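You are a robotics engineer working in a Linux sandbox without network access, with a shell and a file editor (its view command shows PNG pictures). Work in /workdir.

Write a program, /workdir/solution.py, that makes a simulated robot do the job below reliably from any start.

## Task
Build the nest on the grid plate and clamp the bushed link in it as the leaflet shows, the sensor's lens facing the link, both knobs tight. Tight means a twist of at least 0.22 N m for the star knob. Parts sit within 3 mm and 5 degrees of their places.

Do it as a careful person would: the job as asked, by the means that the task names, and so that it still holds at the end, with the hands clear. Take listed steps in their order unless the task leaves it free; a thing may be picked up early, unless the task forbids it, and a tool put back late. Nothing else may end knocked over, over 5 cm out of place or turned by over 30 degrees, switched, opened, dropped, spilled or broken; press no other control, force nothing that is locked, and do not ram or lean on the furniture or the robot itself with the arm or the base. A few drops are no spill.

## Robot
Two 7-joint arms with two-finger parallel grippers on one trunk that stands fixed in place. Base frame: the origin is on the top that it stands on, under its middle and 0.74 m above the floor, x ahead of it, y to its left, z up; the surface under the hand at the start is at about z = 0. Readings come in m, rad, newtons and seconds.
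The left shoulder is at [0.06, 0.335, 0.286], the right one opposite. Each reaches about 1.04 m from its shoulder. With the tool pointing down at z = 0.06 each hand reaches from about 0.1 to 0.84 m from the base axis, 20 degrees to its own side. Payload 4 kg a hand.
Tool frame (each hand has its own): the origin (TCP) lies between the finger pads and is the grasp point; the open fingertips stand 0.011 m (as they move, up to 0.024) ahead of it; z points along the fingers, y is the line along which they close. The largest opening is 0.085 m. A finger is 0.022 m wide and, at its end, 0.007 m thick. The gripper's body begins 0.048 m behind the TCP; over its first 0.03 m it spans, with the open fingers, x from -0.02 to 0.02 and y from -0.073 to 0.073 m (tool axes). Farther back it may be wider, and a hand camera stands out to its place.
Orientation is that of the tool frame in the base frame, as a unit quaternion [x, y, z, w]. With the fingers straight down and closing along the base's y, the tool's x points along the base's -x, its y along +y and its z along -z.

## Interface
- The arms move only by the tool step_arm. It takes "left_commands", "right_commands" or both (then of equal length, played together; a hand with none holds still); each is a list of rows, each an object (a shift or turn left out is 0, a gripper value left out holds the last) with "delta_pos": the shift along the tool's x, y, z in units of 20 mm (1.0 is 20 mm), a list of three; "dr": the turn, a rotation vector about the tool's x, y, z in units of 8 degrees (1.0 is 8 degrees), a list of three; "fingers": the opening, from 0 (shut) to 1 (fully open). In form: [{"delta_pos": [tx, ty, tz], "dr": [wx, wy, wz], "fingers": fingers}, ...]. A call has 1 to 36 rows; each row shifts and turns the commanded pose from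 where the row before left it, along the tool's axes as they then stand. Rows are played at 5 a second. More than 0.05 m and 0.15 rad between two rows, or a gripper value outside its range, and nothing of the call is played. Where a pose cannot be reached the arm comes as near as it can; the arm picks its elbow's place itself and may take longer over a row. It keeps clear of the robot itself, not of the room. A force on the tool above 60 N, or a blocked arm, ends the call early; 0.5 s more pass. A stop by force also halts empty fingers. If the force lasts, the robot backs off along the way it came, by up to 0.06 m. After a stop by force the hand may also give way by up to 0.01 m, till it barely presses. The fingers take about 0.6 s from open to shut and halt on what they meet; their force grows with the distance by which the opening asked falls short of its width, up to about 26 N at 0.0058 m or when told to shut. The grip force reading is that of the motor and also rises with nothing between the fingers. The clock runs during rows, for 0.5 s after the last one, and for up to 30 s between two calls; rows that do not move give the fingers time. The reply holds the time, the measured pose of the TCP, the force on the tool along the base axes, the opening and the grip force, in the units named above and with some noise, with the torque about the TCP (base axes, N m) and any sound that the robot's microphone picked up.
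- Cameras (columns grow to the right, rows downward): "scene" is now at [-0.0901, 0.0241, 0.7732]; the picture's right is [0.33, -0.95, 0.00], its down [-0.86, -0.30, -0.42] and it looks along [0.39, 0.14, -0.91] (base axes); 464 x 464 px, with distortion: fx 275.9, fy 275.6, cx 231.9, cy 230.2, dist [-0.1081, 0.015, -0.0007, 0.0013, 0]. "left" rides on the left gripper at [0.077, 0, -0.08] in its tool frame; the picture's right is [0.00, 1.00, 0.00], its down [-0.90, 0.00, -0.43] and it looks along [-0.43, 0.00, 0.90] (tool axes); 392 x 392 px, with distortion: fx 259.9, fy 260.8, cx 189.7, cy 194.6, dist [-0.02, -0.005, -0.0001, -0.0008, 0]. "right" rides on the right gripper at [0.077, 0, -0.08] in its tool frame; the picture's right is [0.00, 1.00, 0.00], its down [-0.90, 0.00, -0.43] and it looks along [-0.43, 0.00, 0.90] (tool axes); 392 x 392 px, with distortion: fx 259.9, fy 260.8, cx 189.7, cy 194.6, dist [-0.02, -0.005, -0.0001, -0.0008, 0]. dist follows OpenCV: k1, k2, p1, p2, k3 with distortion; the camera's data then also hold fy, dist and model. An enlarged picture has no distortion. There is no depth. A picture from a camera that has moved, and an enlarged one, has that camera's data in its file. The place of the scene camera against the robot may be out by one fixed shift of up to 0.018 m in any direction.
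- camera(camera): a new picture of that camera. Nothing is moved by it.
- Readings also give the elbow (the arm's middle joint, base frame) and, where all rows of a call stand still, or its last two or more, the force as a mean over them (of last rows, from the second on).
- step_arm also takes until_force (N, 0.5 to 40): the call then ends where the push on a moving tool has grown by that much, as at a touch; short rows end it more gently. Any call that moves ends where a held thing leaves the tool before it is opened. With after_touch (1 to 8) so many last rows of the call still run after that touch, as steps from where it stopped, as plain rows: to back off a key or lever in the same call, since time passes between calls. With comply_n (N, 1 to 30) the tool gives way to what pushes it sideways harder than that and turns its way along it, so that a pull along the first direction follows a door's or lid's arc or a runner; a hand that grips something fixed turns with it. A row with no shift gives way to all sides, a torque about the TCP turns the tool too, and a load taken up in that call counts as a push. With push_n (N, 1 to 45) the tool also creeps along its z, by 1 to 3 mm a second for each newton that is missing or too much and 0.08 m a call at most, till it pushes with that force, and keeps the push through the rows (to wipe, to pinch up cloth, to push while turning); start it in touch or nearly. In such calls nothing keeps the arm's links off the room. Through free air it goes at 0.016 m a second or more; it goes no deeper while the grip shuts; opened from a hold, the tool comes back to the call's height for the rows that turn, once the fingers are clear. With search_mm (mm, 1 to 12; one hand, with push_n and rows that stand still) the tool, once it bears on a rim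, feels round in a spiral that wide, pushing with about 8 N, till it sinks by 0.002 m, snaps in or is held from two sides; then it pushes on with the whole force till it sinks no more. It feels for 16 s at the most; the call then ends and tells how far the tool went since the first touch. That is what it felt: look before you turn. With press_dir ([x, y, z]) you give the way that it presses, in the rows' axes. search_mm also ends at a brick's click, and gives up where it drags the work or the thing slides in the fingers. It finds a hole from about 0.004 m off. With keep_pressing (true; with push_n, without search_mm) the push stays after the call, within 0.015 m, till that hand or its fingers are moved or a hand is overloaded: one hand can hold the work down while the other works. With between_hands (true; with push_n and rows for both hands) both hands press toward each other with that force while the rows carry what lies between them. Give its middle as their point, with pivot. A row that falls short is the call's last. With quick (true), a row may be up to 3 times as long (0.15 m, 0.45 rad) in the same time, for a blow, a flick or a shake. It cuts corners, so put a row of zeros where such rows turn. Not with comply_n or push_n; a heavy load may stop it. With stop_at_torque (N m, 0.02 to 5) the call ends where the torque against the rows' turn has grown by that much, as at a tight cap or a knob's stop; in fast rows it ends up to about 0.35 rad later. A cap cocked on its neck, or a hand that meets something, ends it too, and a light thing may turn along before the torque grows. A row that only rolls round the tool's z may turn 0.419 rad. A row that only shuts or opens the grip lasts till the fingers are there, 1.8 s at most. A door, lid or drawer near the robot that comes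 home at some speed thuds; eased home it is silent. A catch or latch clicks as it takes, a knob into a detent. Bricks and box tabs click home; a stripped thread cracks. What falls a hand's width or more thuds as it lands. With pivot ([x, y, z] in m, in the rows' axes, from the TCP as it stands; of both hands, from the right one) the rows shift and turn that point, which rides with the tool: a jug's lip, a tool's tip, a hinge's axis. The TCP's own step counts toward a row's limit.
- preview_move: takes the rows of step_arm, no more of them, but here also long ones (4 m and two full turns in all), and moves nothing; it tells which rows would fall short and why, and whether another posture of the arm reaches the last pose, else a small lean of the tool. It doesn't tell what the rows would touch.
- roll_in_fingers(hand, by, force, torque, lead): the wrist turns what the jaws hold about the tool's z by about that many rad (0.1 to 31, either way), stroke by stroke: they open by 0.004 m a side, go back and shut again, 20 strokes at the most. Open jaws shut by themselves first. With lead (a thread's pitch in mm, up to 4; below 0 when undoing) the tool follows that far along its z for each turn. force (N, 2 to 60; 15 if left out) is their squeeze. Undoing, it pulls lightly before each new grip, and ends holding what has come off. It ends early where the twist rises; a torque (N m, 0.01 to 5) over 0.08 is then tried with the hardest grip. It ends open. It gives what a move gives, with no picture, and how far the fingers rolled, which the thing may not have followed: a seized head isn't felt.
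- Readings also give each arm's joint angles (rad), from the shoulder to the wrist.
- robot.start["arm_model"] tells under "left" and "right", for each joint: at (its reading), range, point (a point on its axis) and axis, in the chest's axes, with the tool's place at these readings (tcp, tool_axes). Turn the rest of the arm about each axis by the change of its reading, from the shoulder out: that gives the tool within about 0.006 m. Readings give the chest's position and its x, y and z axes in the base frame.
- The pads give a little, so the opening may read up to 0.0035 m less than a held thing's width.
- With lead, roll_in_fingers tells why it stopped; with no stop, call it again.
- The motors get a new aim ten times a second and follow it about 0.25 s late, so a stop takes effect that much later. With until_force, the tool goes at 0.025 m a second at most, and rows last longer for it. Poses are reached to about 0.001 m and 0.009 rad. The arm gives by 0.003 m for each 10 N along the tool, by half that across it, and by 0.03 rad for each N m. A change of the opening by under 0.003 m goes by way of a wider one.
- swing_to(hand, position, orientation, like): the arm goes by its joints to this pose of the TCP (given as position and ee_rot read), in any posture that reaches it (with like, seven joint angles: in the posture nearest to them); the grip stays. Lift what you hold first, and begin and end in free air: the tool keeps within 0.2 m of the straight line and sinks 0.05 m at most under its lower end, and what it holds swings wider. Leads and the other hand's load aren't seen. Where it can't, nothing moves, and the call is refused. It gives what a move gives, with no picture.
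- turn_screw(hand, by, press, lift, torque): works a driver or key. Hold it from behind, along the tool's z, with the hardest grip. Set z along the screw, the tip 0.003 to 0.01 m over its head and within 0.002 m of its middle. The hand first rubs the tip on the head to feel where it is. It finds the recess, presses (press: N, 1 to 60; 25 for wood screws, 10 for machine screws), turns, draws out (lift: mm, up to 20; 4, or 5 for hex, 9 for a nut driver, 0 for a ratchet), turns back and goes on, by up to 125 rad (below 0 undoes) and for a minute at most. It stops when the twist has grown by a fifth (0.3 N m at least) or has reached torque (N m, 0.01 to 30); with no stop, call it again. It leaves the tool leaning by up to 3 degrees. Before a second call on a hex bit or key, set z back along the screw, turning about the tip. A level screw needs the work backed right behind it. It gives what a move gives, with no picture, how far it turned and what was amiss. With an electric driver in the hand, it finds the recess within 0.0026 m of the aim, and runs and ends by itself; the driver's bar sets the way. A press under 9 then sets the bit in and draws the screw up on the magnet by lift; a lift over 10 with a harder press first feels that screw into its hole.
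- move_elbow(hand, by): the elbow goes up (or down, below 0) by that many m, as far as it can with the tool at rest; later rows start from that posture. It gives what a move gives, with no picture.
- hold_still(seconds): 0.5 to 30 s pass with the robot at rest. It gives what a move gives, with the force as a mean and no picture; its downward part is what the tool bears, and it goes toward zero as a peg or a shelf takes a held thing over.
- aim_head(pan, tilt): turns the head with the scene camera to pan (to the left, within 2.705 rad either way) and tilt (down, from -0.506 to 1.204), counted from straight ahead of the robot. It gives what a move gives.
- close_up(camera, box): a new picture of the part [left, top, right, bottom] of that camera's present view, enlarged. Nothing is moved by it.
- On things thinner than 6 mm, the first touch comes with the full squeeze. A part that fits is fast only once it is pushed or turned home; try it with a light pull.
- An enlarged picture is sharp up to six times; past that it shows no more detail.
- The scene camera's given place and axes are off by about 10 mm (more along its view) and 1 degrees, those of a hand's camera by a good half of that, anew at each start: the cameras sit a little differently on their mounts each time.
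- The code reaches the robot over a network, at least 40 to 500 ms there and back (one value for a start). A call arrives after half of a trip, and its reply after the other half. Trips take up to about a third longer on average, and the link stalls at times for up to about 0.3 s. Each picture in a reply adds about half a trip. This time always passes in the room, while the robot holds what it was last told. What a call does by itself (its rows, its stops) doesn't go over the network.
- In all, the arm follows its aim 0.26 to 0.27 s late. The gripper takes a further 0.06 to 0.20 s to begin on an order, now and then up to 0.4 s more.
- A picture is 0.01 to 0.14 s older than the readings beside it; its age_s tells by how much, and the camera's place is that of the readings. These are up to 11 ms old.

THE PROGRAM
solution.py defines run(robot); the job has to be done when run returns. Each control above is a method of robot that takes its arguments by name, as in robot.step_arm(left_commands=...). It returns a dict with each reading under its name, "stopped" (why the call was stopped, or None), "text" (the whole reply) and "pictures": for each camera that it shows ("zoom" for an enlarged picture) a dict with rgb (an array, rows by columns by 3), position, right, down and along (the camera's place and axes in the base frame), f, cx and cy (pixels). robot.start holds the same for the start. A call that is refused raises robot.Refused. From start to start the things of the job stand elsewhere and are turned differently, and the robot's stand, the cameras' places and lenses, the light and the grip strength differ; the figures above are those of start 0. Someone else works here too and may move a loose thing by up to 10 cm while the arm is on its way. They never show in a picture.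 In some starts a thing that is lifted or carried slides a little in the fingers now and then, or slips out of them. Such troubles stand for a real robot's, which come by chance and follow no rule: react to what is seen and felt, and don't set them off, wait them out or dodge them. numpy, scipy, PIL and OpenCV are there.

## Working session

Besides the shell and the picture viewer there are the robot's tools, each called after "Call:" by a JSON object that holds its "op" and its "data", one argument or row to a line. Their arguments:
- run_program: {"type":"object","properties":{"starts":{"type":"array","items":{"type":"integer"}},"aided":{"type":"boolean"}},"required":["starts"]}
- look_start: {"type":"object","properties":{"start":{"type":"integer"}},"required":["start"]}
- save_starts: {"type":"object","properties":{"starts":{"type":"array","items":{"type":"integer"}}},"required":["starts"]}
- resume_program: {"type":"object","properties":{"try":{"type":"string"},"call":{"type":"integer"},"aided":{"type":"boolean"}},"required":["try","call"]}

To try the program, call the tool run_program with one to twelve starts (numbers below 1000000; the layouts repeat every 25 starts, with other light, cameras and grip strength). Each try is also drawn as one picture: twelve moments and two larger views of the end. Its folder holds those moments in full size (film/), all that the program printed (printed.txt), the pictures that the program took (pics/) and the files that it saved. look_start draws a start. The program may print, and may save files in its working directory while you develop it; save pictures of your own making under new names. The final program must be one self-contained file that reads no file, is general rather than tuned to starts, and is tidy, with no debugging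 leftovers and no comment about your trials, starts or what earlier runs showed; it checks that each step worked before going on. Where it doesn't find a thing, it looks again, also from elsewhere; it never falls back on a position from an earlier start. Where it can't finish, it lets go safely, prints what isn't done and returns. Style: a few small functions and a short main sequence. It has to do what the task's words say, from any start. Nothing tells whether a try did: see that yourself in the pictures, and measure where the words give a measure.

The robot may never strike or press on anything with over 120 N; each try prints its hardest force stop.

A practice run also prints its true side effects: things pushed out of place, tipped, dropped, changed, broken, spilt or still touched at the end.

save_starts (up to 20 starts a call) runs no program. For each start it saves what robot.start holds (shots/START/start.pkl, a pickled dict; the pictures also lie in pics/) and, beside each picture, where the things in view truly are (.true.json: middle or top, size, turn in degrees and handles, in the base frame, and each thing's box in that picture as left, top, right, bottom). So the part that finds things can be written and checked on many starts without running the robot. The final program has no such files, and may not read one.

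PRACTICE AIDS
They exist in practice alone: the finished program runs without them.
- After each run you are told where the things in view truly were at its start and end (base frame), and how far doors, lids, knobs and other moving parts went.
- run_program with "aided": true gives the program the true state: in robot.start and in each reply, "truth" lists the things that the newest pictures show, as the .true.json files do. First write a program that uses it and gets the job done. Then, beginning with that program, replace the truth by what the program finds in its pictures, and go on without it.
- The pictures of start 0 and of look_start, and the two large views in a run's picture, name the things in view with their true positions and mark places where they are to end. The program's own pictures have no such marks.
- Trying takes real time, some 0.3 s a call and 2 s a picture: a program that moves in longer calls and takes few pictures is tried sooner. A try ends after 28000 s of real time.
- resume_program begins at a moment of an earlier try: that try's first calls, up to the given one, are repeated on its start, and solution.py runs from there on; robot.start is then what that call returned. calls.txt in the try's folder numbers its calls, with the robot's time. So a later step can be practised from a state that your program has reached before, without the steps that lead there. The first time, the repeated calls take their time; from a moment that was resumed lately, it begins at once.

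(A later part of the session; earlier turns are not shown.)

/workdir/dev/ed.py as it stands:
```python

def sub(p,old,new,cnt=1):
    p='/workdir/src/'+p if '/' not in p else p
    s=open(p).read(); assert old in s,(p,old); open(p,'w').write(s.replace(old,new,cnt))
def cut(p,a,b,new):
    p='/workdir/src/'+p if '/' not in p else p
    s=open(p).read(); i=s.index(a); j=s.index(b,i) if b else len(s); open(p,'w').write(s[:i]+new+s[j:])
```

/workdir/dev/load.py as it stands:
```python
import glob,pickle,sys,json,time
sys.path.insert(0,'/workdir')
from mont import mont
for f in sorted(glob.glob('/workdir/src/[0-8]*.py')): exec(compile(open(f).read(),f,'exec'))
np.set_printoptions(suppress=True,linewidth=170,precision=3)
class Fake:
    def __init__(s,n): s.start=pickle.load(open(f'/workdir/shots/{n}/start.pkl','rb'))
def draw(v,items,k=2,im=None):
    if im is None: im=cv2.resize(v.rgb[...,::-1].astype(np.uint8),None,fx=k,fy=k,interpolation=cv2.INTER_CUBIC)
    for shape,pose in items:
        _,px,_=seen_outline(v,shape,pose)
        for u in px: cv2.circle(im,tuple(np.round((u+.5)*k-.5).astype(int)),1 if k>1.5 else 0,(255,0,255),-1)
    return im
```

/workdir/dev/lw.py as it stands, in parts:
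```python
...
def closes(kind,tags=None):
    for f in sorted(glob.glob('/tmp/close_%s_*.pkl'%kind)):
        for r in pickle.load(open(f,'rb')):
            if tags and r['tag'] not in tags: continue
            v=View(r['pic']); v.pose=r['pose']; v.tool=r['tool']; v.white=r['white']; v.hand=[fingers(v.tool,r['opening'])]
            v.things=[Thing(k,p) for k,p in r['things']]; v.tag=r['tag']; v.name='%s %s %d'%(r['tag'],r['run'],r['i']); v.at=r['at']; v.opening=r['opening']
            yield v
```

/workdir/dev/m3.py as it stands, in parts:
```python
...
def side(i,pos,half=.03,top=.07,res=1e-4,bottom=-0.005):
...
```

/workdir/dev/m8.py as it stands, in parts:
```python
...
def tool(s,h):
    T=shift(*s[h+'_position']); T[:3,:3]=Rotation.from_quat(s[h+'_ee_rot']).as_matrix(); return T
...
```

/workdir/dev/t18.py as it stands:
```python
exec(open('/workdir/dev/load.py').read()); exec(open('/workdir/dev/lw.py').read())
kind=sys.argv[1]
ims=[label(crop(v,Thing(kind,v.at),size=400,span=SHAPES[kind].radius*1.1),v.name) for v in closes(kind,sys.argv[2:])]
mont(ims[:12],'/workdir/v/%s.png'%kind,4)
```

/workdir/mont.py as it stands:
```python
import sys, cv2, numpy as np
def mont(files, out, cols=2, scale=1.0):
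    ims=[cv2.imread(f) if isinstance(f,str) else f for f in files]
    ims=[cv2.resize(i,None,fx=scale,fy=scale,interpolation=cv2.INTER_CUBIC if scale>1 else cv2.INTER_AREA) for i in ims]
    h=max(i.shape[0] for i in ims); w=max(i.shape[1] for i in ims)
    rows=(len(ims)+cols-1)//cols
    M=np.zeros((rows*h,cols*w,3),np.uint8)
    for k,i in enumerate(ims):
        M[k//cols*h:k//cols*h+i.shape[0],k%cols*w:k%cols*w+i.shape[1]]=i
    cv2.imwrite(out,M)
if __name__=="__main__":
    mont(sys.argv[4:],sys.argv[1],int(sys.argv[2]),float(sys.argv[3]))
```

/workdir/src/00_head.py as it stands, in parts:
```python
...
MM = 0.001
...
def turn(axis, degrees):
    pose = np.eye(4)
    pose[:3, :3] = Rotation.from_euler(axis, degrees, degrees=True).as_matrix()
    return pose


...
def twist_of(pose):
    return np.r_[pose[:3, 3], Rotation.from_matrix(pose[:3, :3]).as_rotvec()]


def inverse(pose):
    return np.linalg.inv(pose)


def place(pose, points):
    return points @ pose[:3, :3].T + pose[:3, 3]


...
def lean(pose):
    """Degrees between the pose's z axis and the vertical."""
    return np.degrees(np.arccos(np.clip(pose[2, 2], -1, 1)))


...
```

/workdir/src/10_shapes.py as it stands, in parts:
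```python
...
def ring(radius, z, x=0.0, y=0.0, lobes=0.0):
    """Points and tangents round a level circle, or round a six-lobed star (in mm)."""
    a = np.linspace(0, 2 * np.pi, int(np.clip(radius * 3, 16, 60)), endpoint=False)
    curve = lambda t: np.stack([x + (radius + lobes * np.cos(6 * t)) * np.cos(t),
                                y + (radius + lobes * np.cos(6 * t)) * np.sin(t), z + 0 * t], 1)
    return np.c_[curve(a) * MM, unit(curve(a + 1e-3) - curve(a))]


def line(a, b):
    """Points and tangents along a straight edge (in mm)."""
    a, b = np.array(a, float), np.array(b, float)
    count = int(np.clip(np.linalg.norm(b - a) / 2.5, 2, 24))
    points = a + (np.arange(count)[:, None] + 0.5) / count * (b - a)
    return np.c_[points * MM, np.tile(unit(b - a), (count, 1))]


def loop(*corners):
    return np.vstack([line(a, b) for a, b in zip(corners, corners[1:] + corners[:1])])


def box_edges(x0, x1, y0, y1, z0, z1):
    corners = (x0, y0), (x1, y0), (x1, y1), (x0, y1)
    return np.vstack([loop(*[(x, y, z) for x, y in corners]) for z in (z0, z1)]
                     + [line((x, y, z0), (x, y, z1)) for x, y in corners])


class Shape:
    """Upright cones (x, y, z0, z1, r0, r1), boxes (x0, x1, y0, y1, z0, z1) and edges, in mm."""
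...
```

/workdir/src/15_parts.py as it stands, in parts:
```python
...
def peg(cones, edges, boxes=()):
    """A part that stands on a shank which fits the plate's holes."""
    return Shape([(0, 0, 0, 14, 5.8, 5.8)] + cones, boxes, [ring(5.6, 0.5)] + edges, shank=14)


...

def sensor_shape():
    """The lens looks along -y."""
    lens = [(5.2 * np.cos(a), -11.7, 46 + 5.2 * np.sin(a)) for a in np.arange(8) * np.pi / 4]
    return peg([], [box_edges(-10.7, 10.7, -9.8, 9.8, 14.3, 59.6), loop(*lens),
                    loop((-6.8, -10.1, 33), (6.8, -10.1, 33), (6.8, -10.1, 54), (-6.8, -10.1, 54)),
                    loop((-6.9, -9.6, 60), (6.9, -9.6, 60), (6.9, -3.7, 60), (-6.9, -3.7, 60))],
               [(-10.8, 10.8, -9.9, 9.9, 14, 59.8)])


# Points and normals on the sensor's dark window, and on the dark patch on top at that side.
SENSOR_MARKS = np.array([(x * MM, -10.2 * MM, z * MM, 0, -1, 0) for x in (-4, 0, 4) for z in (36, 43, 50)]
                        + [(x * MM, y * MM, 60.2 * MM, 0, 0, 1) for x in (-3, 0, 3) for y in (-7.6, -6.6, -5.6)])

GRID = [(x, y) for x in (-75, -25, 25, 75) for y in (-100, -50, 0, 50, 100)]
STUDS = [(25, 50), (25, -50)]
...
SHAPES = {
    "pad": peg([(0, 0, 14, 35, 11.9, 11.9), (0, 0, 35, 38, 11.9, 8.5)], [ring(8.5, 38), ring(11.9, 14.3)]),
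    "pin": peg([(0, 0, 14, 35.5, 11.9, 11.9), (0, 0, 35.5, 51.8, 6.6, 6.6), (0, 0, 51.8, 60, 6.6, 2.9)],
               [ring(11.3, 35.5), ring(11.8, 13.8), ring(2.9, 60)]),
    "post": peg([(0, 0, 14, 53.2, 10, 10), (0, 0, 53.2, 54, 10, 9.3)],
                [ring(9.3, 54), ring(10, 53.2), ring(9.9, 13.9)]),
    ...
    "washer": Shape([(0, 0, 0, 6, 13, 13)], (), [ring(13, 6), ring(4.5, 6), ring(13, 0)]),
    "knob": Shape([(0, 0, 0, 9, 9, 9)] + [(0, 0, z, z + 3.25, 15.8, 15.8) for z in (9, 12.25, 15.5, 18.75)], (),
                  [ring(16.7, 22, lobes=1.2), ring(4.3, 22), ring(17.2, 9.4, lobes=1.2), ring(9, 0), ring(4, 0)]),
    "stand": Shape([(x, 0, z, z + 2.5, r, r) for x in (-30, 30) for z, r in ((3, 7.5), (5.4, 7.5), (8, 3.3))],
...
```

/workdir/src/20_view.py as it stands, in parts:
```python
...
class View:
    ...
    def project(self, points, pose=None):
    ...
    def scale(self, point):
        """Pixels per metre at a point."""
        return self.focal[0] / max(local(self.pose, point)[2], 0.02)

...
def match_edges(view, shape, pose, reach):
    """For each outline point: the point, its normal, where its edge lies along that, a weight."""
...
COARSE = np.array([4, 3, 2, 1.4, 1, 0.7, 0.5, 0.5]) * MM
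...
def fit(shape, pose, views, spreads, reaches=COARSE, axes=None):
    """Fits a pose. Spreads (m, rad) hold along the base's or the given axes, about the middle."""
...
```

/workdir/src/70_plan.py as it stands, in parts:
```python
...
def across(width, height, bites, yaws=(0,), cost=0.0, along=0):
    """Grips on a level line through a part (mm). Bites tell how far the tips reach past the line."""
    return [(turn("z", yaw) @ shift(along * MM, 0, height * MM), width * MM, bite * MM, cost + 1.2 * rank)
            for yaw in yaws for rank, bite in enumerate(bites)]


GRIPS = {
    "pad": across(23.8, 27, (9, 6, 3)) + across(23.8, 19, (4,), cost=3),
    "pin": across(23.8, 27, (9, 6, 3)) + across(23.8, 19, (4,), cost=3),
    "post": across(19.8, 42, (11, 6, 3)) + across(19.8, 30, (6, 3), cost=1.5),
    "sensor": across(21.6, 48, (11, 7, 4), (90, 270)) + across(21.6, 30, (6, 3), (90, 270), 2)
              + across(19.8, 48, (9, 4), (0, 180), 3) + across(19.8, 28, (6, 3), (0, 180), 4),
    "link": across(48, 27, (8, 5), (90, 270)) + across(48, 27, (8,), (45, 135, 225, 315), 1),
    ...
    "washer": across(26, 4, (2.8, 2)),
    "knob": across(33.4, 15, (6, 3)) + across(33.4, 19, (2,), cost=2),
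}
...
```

View /workdir/v/sensor.png

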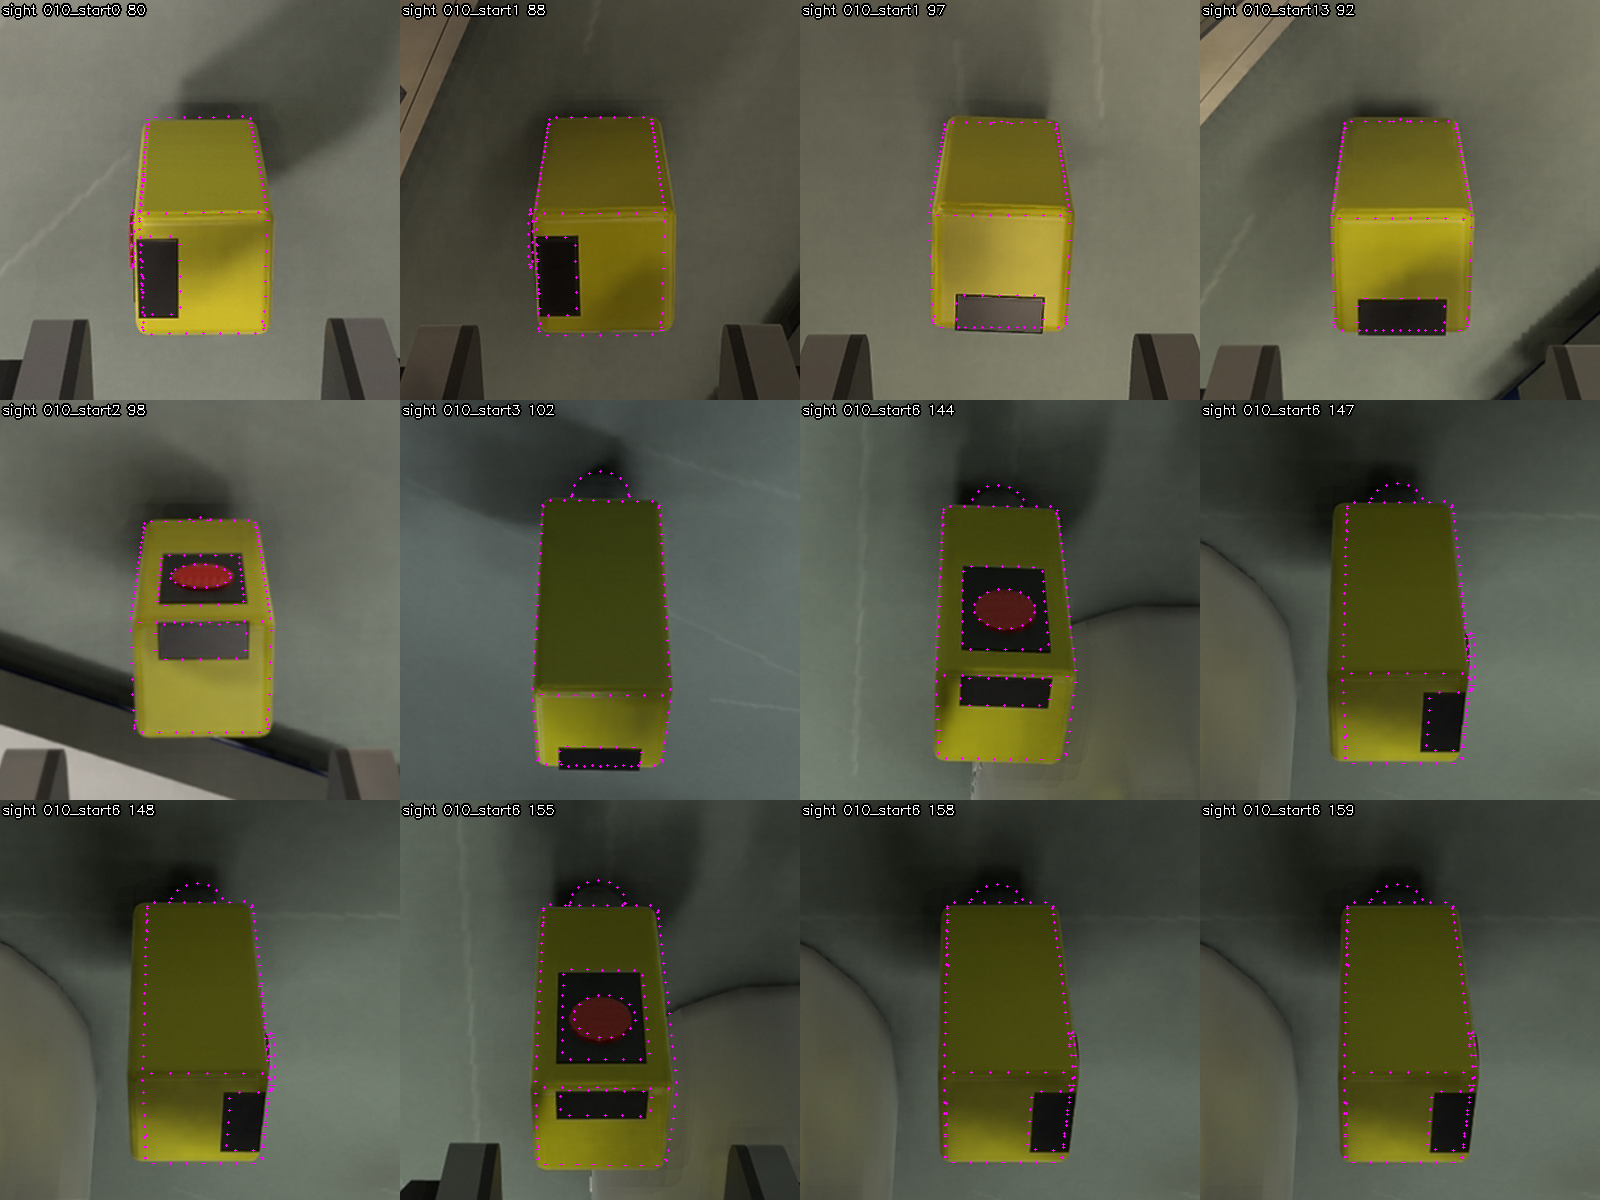

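View /workdir/v/knob.png

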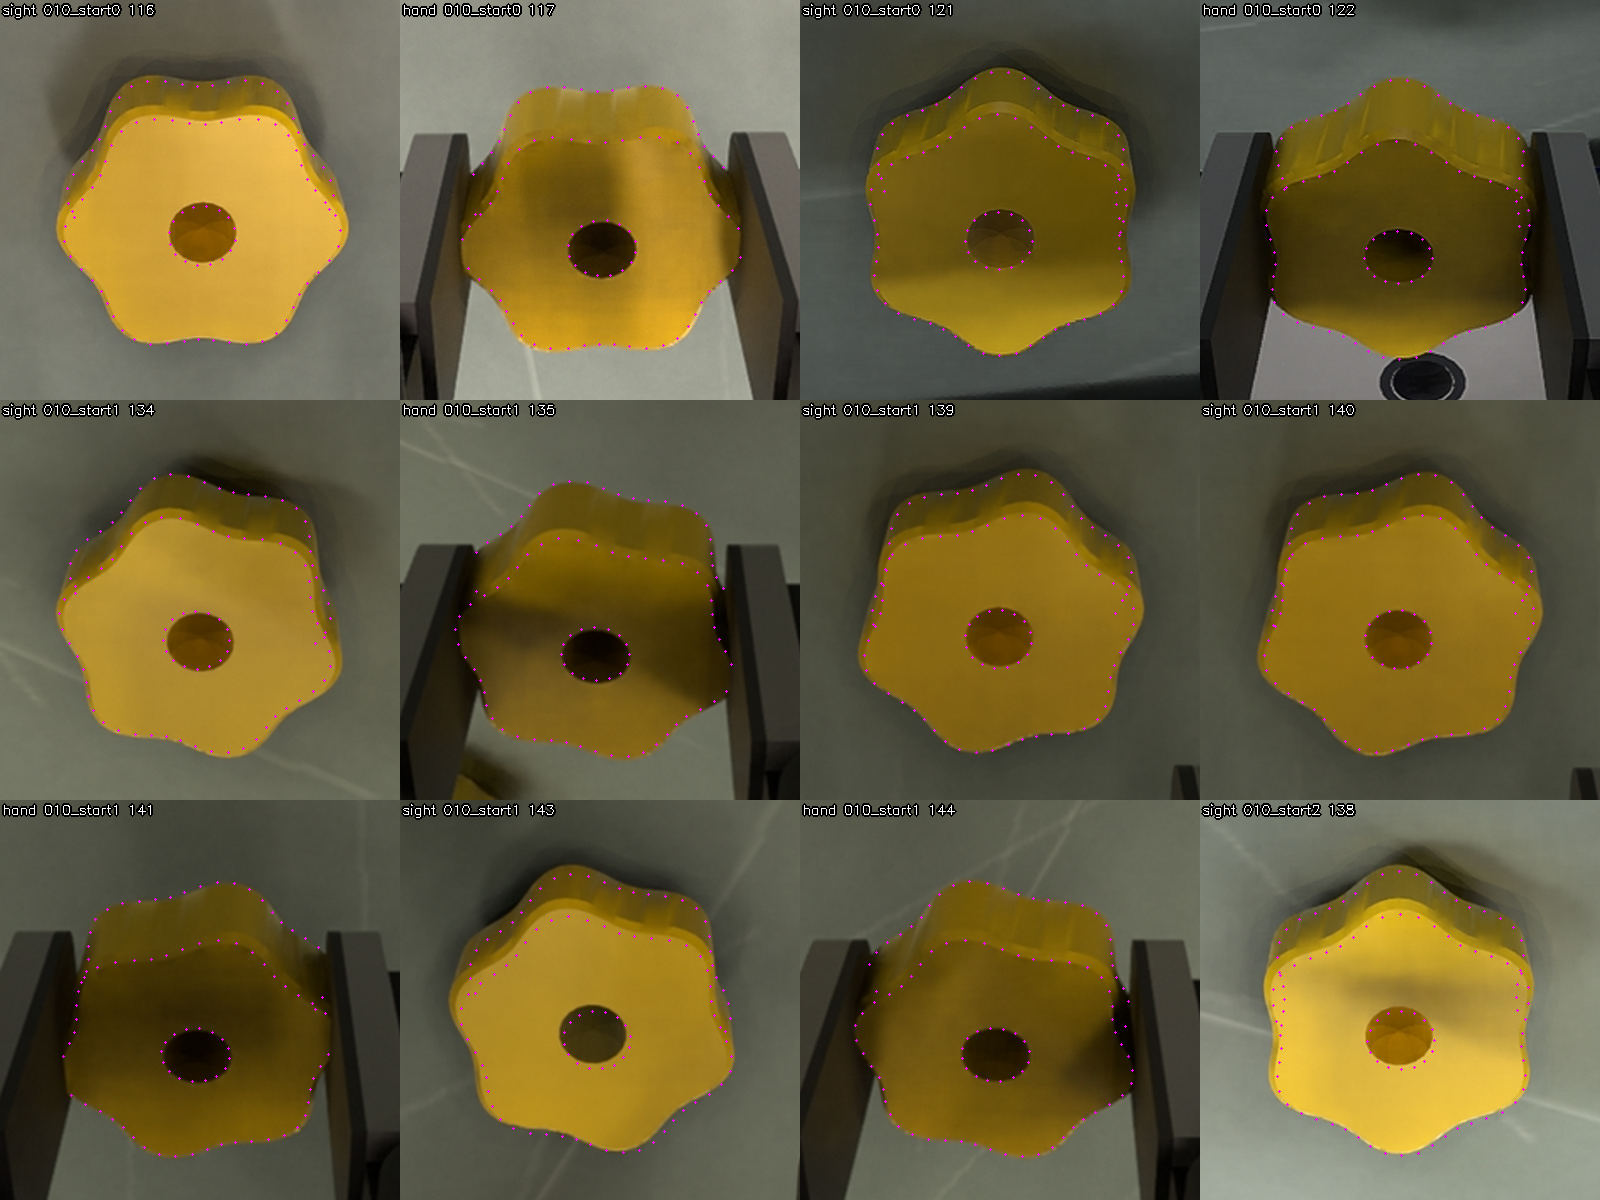

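```bash
cd /workdir && cat > dev/m11.py <<'E'
exec(open('/workdir/dev/load.py').read()); exec(open('/workdir/dev/lw.py').read())
def sensor(p):
    a,at,zt,ab,zb,wy,ww,w0,w1,ly,lr,lz,py0,py1,pw,pz,sr,sz=p
    lens = [(lr * np.cos(t), -ly, lz + lr * np.sin(t)) for t in np.arange(8) * np.pi / 4]
    c=lambda a,z:[(-a,-a,z),(a,-a,z),(a,a,z),(-a,a,z)]
    return Shape([(0,0,0,14,5.8,5.8)],[(-10.9,10.9,-10.9,10.9,14,59.8)],[ring(sr,sz),loop(*c(at,zt)),loop(*c(ab,zb)),*[line(u,v) for u,v in zip(c(a,zb),c(a,zt))],loop(*lens),
       loop((-ww,-wy,w0),(ww,-wy,w0),(ww,-wy,w1),(-ww,-wy,w1)),loop((-pw,-py0,pz),(pw,-py0,pz),(pw,-py1,pz),(-pw,-py1,pz))],shank=14)
def knob(p):
    r1,l1,z1,r2,l2,z2,rh,rb=p
    return Shape([(0, 0, 0, 9, 9, 9)] + [(0, 0, z, z + 3.25, rb, rb) for z in (9, 12.25, 15.5, 18.75)], (),
                  [ring(r1, z1, lobes=l1), ring(rh, 22), ring(r2, z2, lobes=l2), ring(9, 0), ring(4, 0)])
def post(p):
    r,rt,z1,r1,zb,rb,sr,sz=p
    return Shape([(0,0,0,14,5.8,5.8),(0,0,14,53.2,r,r),(0,0,53.2,54,r,rt)],(),[ring(sr,sz),ring(rt,54),ring(r1,z1),ring(rb,zb)],shank=14)
kind=sys.argv[1]
P={'sensor':[10.7,10.5,59.6,10.6,14.3,11.1,6.9,33,54,11.9,5.2,46,10.4,4.2,6.9,60.1,5.6,.5],'knob':[16.7,1.2,22,17.2,1.2,9.4,4.3,15.8],'post':[10,9.3,53.2,10,13.9,9.9,5.6,.5]}[kind]
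f=globals()[kind]; P=np.array(P,float)
V=[v for v in closes(kind,['sight','hand','misfit']) if lean(v.at)<3 or v.tag=='hand']
def poses(sh):
    out=[]
    for v in V:
        sp=[1*MM,1*MM,.2*MM,0,0,.2 if kind=='knob' else .05*(kind=='sensor')]
        out.append(fit(sh,v.at,[v],sp,COARSE[1:]))
    return out
print('old',np.round([s for _,s in poses(SHAPES[kind])],2))
R=poses(f(P)); keep=[s>.45 for _,s in R]; V=[v for v,k in zip(V,keep) if k]
def score(sh,R):
    s=[]
    for v,(p,_) in zip(V,R):
        pts,n,goal,w=match_edges(v,sh,p,.5*MM); m=(np.sum(v.project(place(p,pts))*n,1)-goal)/max(.2*MM*v.scale(p[:3,3]),.6)
        s.append(np.mean(w*np.exp(-m**2/4)))
    return np.mean(s)
for it,step in enumerate((.4,.3,.2,.1)):
    R=poses(f(P)); best=score(f(P),R)
    for i in range(len(P)):
        for sg in (1,-1):
            for _ in range(4):
                Q=P.copy(); Q[i]+=sg*step; s=score(f(Q),R)
                if s>best+3e-4: best,P=s,Q
                else: break
    print(it,round(best,3),P.round(2).tolist())
print('new',np.round([s for _,s in poses(f(P))],2))
E
(OMP_NUM_THREADS=1 python3 dev/m11.py sensor > /tmp/a.txt 2>&1 &  OMP_NUM_THREADS=1 python3 dev/m11.py knob; OMP_NUM_THREADS=1 python3 dev/m11.py post; wait); cat /tmp/a.txt
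```

```text
old [0.72 0.79 0.68 0.85 0.72 0.79 0.67 0.67 0.73 0.69 0.75 0.77 0.84 0.63 0.64 0.76 0.7  0.69 0.73 0.77 0.56 0.54 0.61 0.81 0.69 0.64 0.65 0.84 0.6  0.76 0.64 0.82 0.66
 0.64 0.78 0.66 0.64 0.72]
0 0.733 [16.7, 1.2, 22.0, 17.2, 1.2, 9.0, 4.3, 17.4]
1 0.763 [16.7, 1.2, 22.0, 17.2, 1.5, 9.3, 4.3, 18.6]
2 0.765 [16.7, 1.2, 22.0, 17.2, 1.5, 9.3, 4.3, 19.2]
3 0.784 [16.8, 1.2, 22.0, 17.2, 1.5, 9.4, 4.3, 19.2]
new [0.84 0.82 0.76 0.86 0.85 0.79 0.75 0.76 0.72 0.83 0.77 0.89 0.9  0.74 0.74 0.75 0.77 0.84 0.86 0.85 0.68 0.68 0.74 0.81 0.84 0.75 0.76 0.86 0.7  0.77 0.73 0.84 0.79
 0.79 0.81 0.79 0.78 0.74]
old [0.64 0.64 0.68 0.78 0.66 0.53 0.54 0.63 0.59 0.62 0.55 0.55 0.64 0.62 0.56 0.57 0.51 0.47 0.47 0.48 0.47 0.47 0.65 0.6  0.69 0.62 0.73 0.74 0.71 0.59 0.57 0.66 0.02
 0.78 0.63 0.69 0.65 0.77 0.56 0.7  0.57]
0 0.624 [10.0, 9.3, 53.2, 10.0, 13.9, 9.9, 5.2, 0.1]
1 0.625 [10.0, 9.3, 53.2, 10.0, 13.9, 9.9, 5.2, 0.4]
2 0.625 [10.0, 9.3, 53.2, 10.0, 13.9, 9.9, 5.2, 0.4]
3 0.631 [9.9, 9.3, 53.3, 9.9, 13.8, 9.9, 5.2, 0.4]
new [0.64 0.64 0.71 0.77 0.71 0.58 0.59 0.65 0.61 0.66 0.58 0.58 0.66 0.63 0.59 0.56 0.59 0.45 0.46 0.47 0.47 0.51 0.67 0.62 0.72 0.63 0.74 0.76 0.73 0.61 0.59 0.68 0.79
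 0.65 0.71 0.7  0.76 0.63 0.7  0.56]
old [0.61 0.49 0.58 0.45 0.7  0.67 0.74 0.56 0.75 0.66 0.71 0.67 0.74 0.62 0.47 0.5  0.72 0.66 0.45 0.46 0.45 0.69 0.59 0.51 0.51 0.48 0.7  0.62 0.54 0.55 0.72 0.68 0.73
 0.71 0.77 0.8  0.46 0.75 0.2  0.65]
0 0.692 [10.7, 10.5, 59.6, 10.2, 14.3, 10.7, 6.9, 33.0, 54.0, 11.9, 5.2, 45.6, 10.4, 4.2, 6.9, 60.1, 4.0, 0.5]
1 0.708 [10.7, 10.5, 59.6, 10.2, 14.3, 10.4, 6.9, 33.0, 54.0, 11.9, 5.2, 45.6, 10.4, 4.2, 6.9, 60.1, 4.0, 0.5]
2 0.716 [10.7, 10.5, 59.4, 10.2, 14.3, 10.4, 6.9, 33.0, 54.0, 11.9, 5.2, 45.6, 10.6, 4.0, 6.9, 60.1, 4.0, 0.5]
3 0.74 [10.6, 10.6, 59.3, 10.2, 14.4, 10.4, 7.0, 33.0, 54.0, 11.9, 5.2, 45.6, 10.5, 4.0, 6.9, 60.1, 4.0, 0.5]
new [0.82 0.7  0.8  0.8  0.78 0.7  0.75 0.62 0.77 0.7  0.82 0.77 0.8  0.66 0.76 0.76 0.83 0.72 0.78 0.79 0.74 0.73 0.86 0.78 0.76 0.73 0.72 0.85 0.76 0.75 0.78 0.75 0.79
 0.75 0.75 0.77 0.42 0.73 0.7 ]
```

```bash
cd /workdir && cat > /tmp/e.py <<'E'
exec(open('dev/ed.py').read())
cut('15_parts.py','def sensor_shape','GRID = ','''def sensor_shape():
    """The lens looks along -y."""
    lens = [(5.2 * np.cos(a), -11.9, 45.6 + 5.2 * np.sin(a)) for a in np.arange(8) * np.pi / 4]
    return peg([], [box_edges(-10.6, 10.6, -10.6, 10.6, 14.5, 59.3), loop(*lens),
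                    loop((-7, -10.8, 33), (7, -10.8, 33), (7, -10.8, 54), (-7, -10.8, 54)),
                    loop((-6.9, -10.5, 60.1), (6.9, -10.5, 60.1), (6.9, -4, 60.1), (-6.9, -4, 60.1))],
               [(-10.8, 10.8, -10.8, 10.8, 14.2, 59.6)])


# Points and normals on the sensor's dark window, and on the dark patch on top at that side.
SENSOR_MARKS = np.array([(x * MM, -11.1 * MM, z * MM, 0, -1, 0) for x in (-4, 0, 4) for z in (36, 43, 50)]
                        + [(x * MM, y * MM, 60.2 * MM, 0, 0, 1) for x in (-3, 0, 3) for y in (-8.2, -7.2, -6.2)])

''')
sub('15_parts.py','[ring(5.6, 0.5)]','[ring(5.3, 0.4)]')
sub('15_parts.py','(0, 0, z, z + 3.25, 15.8, 15.8)','(0, 0, z, z + 3.25, 17.6, 17.6)')
sub('15_parts.py','ring(16.7, 22, lobes=1.2), ring(4.3, 22), ring(17.2, 9.4, lobes=1.2)','ring(16.8, 22, lobes=1.2), ring(4.3, 22), ring(17.1, 9.3, lobes=1.4)')
sub('70_plan.py','''across(21.6, 48, (11, 7, 4), (90, 270)) + across(21.6, 30, (6, 3), (90, 270), 2)
              + across(19.8, 48, (9, 4), (0, 180), 3) + across(19.8, 28, (6, 3), (0, 180), 4),''','''across(22, 48, (11, 7, 4), (90, 270)) + across(22, 30, (6, 3), (90, 270), 2)
              + across(22, 48, (9, 4), (0, 180), 3) + across(22, 28, (6, 3), (0, 180), 4),''')
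sub('70_plan.py','across(33.4, 15, (6, 3)) + across(33.4, 19, (2,), cost=2)','across(35, 15, (6, 3)) + across(35, 19, (2,), cost=2)')
E
python3 /tmp/e.py; OMP_NUM_THREADS=1 python3 dev/t18.py post hand hand2 misfit; cat > dev/t19.py <<'E'
exec(open('/workdir/dev/load.py').read()); exec(open('/workdir/dev/lw.py').read())
def upright_axes(tool):
    up=tool[2,:3]*(1,0,1); a=np.degrees(np.arctan2(-up[0],-up[2])); return tool@turn('y',a)
for kind in sys.argv[1:] or GRIPS:
    rows=[]
    for v in closes(kind,['hand']):
        sh=SHAPES[kind]; ax=upright_axes(v.tool); spin={"link": 0.08, "knob": 0.3}.get(kind, 0.0)
        out=[]
        for sp in ([0,.7*MM,4*MM,0,0,spin],[0,.7*MM,4*MM,0,.15,spin],[4*MM,MM,4*MM,.02,.15,spin+.02]):
            p,s=fit(sh,v.at,[v],sp,COARSE,ax); T=inverse(ax)
            out.append('%.2f x%5.1f z%5.1f t%5.1f'%(s,*((place(T@p,sh.middle)-place(T@v.at,sh.middle))*1000)[[0,2]],np.degrees(twist_of(T@p@inverse(T@v.at))[4])))
        print('%-7s%-22s'%(kind,v.name[5:]),' | '.join(out),'lean %.0f'%lean(v.at))
E
OMP_NUM_THREADS=1 python3 dev/t19.py sensor post link knob
```

```text
sensor 010_start0 81          0.66 x -0.0 z  0.1 t -0.0 | 0.69 x  0.0 z -0.3 t -0.6 | 0.83 x -0.9 z  1.1 t -0.4 lean 0
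sensor 010_start1 89          0.72 x  0.0 z -0.0 t -0.0 | 0.77 x  0.0 z -0.4 t -0.5 | 0.77 x -0.7 z  0.4 t  0.2 lean 0
sensor 010_start1 98          0.77 x  0.0 z  0.4 t -0.0 | 0.77 x -0.0 z  0.5 t  0.3 | 0.76 x  0.1 z  0.3 t  0.3 lean 0
sensor 010_start13 93         0.62 x -0.0 z -0.1 t  0.0 | 0.63 x -0.0 z  0.0 t  0.2 | 0.71 x -0.1 z  0.3 t  0.3 lean 0
sensor 010_start2 99          0.61 x  0.0 z -0.3 t  0.0 | 0.64 x  0.0 z -0.8 t -0.6 | 0.69 x -1.4 z  1.8 t  0.0 lean 1
sensor 010_start3 103         0.77 x  0.0 z  0.2 t -0.0 | 0.78 x  0.0 z  0.3 t  0.1 | 0.79 x  0.2 z  0.2 t -0.0 lean 0
sensor 010_start6 145         0.51 x -0.0 z -1.2 t -0.0 | 0.53 x -0.0 z -1.7 t -1.1 | 0.71 x -1.4 z -0.4 t  0.1 lean 0
sensor 010_start6 156         0.63 x  0.0 z -0.3 t  0.0 | 0.63 x  0.0 z -0.3 t -0.1 | 0.69 x -0.7 z -0.0 t -0.1 lean 0
sensor 010_start6 160         0.72 x  0.0 z -0.1 t -0.0 | 0.72 x  0.0 z -0.1 t  0.1 | 0.74 x -0.6 z  0.3 t  0.4 lean 0
sensor 010_start6 167         0.57 x  0.0 z -0.8 t  0.0 | 0.61 x -0.0 z -0.9 t -1.5 | 0.74 x -2.1 z  0.1 t -0.2 lean 0
sensor 010_start6 181         0.64 x  0.0 z -0.3 t  0.0 | 0.64 x  0.0 z -0.3 t  0.1 | 0.71 x -1.0 z  0.0 t -0.1 lean 0
sensor 010_start6 184         0.63 x  0.0 z -0.4 t -0.0 | 0.63 x -0.0 z -0.4 t  0.2 | 0.71 x -1.2 z -0.1 t -0.1 lean 0
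sensor 010_start6 187         0.70 x  0.0 z -1.4 t  0.0 | 0.73 x  0.0 z -1.0 t -0.5 | 0.81 x  0.2 z -0.9 t -0.2 lean 0
sensor 010_start7 109         0.37 x -0.0 z  4.1 t  0.0 | 0.37 x -0.0 z  4.1 t  0.0 | 0.58 x  0.2 z  2.6 t -4.7 lean 82
sensor 010_start7 114         0.59 x  0.0 z -0.6 t  0.0 | 0.66 x  0.0 z -0.8 t  2.7 | 0.79 x  0.6 z  0.5 t -1.0 lean 89
sensor 010_start8 97          0.11 x -0.0 z -0.9 t -0.0 | 0.19 x -0.0 z  0.1 t 10.8 | 0.25 x -2.2 z  3.1 t  6.6 lean 58
sensor 010_start8 102         0.65 x  0.0 z  0.0 t -0.0 | 0.68 x -0.0 z  0.0 t -2.7 | 0.79 x  0.3 z  0.7 t -1.8 lean 90
post   010_start0 71          0.70 x -0.0 z -0.1 t -0.0 | 0.71 x -0.0 z -0.0 t  0.4 | 0.73 x -0.3 z  0.4 t  0.6 lean 0
post   010_start0 76          0.68 x -0.0 z -0.4 t -0.0 | 0.69 x -0.0 z -0.3 t  0.4 | 0.75 x -0.3 z  0.0 t  0.6 lean 0
post   010_start1 79          0.66 x  0.0 z -0.3 t  0.0 | 0.66 x  0.0 z -0.3 t  0.1 | 0.68 x -0.3 z  0.1 t  0.3 lean 0
post   010_start1 84          0.64 x  0.0 z -0.2 t -0.0 | 0.64 x -0.0 z -0.2 t  0.2 | 0.74 x -0.0 z -0.1 t  0.3 lean 0
post   010_start13 83         0.57 x  0.0 z -0.3 t  0.0 | 0.61 x  0.0 z -0.2 t  0.6 | 0.68 x -0.0 z -0.0 t  0.5 lean 0
post   010_start13 88         0.63 x -0.0 z -0.2 t  0.0 | 0.63 x -0.0 z -0.1 t  0.3 | 0.66 x -0.6 z  0.5 t  2.0 lean 0
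post   010_start2 70          0.53 x  0.0 z -0.1 t  0.0 | 0.62 x  0.0 z  0.1 t -1.8 | 0.56 x -0.5 z  0.3 t  0.7 lean 0
post   010_start2 94          0.47 x  0.0 z  0.5 t  0.0 | 0.48 x -0.0 z  0.6 t  0.8 | 0.50 x  1.0 z -0.1 t -0.3 lean 0
post   010_start3 93          0.62 x  0.0 z -0.3 t -0.0 | 0.64 x  0.0 z -0.4 t -0.4 | 0.63 x -0.6 z  0.4 t  0.6 lean 0
post   010_start3 98          0.57 x  0.0 z -1.0 t -0.0 | 0.56 x  0.0 z -1.0 t  0.1 | 0.73 x -0.7 z -0.1 t  0.6 lean 0
post   010_start6 131         0.76 x  0.0 z  0.4 t  0.0 | 0.75 x  0.0 z  0.4 t -0.1 | 0.77 x -0.2 z  0.6 t  0.3 lean 0
post   010_start6 136         0.71 x  0.0 z  0.1 t  0.0 | 0.71 x  0.0 z  0.1 t -0.2 | 0.77 x  0.5 z -0.2 t  0.1 lean 90
post   010_start6 140         0.67 x -0.0 z -0.1 t -0.0 | 0.68 x -0.0 z -0.1 t  0.0 | 0.74 x -0.3 z  0.1 t  0.0 lean 0
post   010_start7 99          0.62 x  0.0 z -0.6 t -0.0 | 0.63 x  0.0 z -0.7 t -0.3 | 0.73 x -0.4 z -0.2 t -0.1 lean 0
post   010_start7 104         0.63 x -0.0 z  0.5 t  0.0 | 0.63 x -0.0 z  0.5 t  0.1 | 0.70 x  0.9 z -0.6 t -0.3 lean 0
post   010_start8 87          0.59 x -0.0 z -0.1 t  0.0 | 0.63 x -0.0 z -0.0 t  0.7 | 0.67 x -0.9 z  1.2 t  1.8 lean 0
post   010_start8 92          0.58 x  0.0 z -0.5 t -0.0 | 0.59 x  0.0 z -0.5 t -0.4 | 0.63 x -1.5 z  1.4 t  2.1 lean 0
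link   010_start0 87          0.72 x -0.0 z -1.1 t -0.0 | 0.72 x -0.0 z -1.0 t  0.2 | 0.80 x -0.7 z -0.3 t -0.2 lean 0
link   010_start1 105         0.57 x  0.0 z  6.0 t -0.0 | 0.60 x  0.0 z  5.9 t -0.8 | 0.62 x -0.3 z  6.3 t -1.1 lean 0
link   010_start13 98         0.68 x  0.0 z -0.2 t -0.0 | 0.68 x  0.0 z -0.1 t  0.4 | 0.70 x -0.3 z  0.1 t  0.2 lean 0
link   010_start13 101        0.67 x  0.0 z -0.6 t -0.0 | 0.68 x  0.0 z -0.7 t -0.2 | 0.69 x -0.1 z -0.6 t -0.2 lean 0
link   010_start13 104        0.67 x  0.0 z -0.4 t -0.0 | 0.67 x  0.0 z -0.4 t  0.0 | 0.67 x -0.2 z -0.3 t -0.0 lean 0
link   010_start13 107        0.62 x  0.0 z -0.5 t  0.0 | 0.62 x  0.0 z -0.6 t -0.2 | 0.62 x -0.1 z -0.5 t -0.2 lean 0
link   010_start13 110        0.67 x  0.0 z -0.1 t  0.0 | 0.68 x  0.0 z  0.1 t  0.4 | 0.68 x -0.1 z  0.1 t  0.4 lean 0
link   010_start13 113        0.65 x -0.0 z -0.2 t  0.0 | 0.66 x  0.0 z -0.2 t  0.1 | 0.69 x -1.2 z -0.0 t -0.2 lean 0
link   010_start13 116        0.62 x -0.0 z -0.2 t  0.0 | 0.62 x -0.0 z -0.3 t -0.1 | 0.62 x  0.2 z -0.4 t -0.1 lean 0
link   010_start13 119        0.70 x  0.0 z -0.1 t -0.0 | 0.70 x -0.0 z -0.1 t -0.2 | 0.66 x -0.9 z  1.5 t -3.8 lean 0
link   010_start13 122        0.65 x  0.0 z -0.2 t -0.0 | 0.69 x  0.0 z -0.7 t -0.9 | 0.68 x -0.7 z -0.3 t -0.7 lean 0
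link   010_start13 125        0.69 x -0.0 z -0.6 t  0.0 | 0.69 x  0.0 z -0.5 t  0.0 | 0.73 x -0.2 z -0.3 t  0.3 lean 0
link   010_start2 104         0.55 x -0.0 z -0.1 t -0.0 | 0.56 x -0.0 z -0.3 t -0.4 | 0.58 x -0.6 z  0.3 t -0.6 lean 0
link   010_start3 108         0.68 x -0.0 z -0.1 t  0.0 | 0.69 x  0.0 z -0.3 t -0.3 | 0.70 x  0.3 z -0.6 t -0.2 lean 0
link   010_start7 119         0.58 x  0.0 z -1.0 t -0.0 | 0.59 x  0.0 z -0.9 t  0.3 | 0.67 x -0.9 z -0.1 t -0.2 lean 0
link   010_start8 108         0.69 x -0.0 z -0.5 t -0.0 | 0.70 x -0.0 z -0.6 t -0.3 | 0.71 x  0.1 z -0.8 t -0.3 lean 0
knob   010_start0 117         0.80 x  0.0 z -0.3 t  0.0 | 0.83 x  0.0 z -0.2 t  0.7 | 0.87 x  0.3 z -0.6 t  1.1 lean 0
knob   010_start0 122         0.88 x -0.0 z  0.4 t  0.0 | 0.90 x -0.0 z  0.4 t  0.5 | 0.91 x -0.1 z  0.6 t  0.4 lean 0
knob   010_start1 135         0.74 x -0.0 z -0.4 t -0.0 | 0.81 x  0.0 z -0.3 t  1.0 | 0.82 x -0.3 z  0.0 t  0.7 lean 0
knob   010_start1 141         0.68 x -0.0 z -0.2 t -0.0 | 0.83 x -0.0 z  0.1 t  1.5 | 0.85 x -0.2 z  0.3 t  1.2 lean 0
knob   010_start1 144         0.76 x -0.0 z -0.0 t  0.0 | 0.81 x -0.0 z  0.2 t  0.8 | 0.82 x  0.0 z  0.1 t  0.8 lean 0
knob   010_start2 139         0.86 x -0.0 z -0.4 t -0.0 | 0.91 x  0.0 z -0.3 t  0.7 | 0.93 x -0.1 z -0.2 t  0.6 lean 0
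knob   010_start2 145         0.74 x -0.0 z -0.0 t -0.0 | 0.82 x -0.0 z  0.2 t  1.1 | 0.86 x -0.5 z  0.8 t  0.6 lean 0
knob   010_start3 140         0.72 x  0.0 z -0.9 t  0.0 | 0.82 x  0.0 z -0.7 t  1.2 | 0.84 x -0.6 z -0.1 t  0.5 lean 0
knob   010_start3 150         0.81 x  0.0 z  0.3 t  0.0 | 0.82 x  0.0 z  0.3 t  0.3 | 0.84 x  0.3 z  0.0 t  0.5 lean 0
knob   010_start7 156         0.83 x  0.0 z -0.4 t  0.0 | 0.86 x -0.0 z -0.3 t  0.7 | 0.87 x -0.3 z -0.0 t  0.3 lean 0
knob   010_start7 161         0.69 x -0.0 z -0.9 t -0.0 | 0.78 x -0.0 z -0.7 t  1.2 | 0.81 x -0.4 z -0.2 t  0.7 lean 0
knob   010_start7 164         0.83 x  0.0 z -0.1 t  0.0 | 0.84 x  0.0 z  0.0 t  0.4 | 0.86 x  0.1 z -0.1 t  0.6 lean 0
knob   010_start8 139         0.81 x  0.0 z -0.1 t  0.0 | 0.82 x -0.0 z -0.1 t  0.5 | 0.83 x  0.2 z -0.3 t  0.8 lean 0
knob   010_start8 145         0.71 x -0.0 z -0.5 t  0.0 | 0.75 x -0.0 z -0.4 t  0.8 | 0.77 x -0.4 z -0.1 t  0.4 lean 0
```

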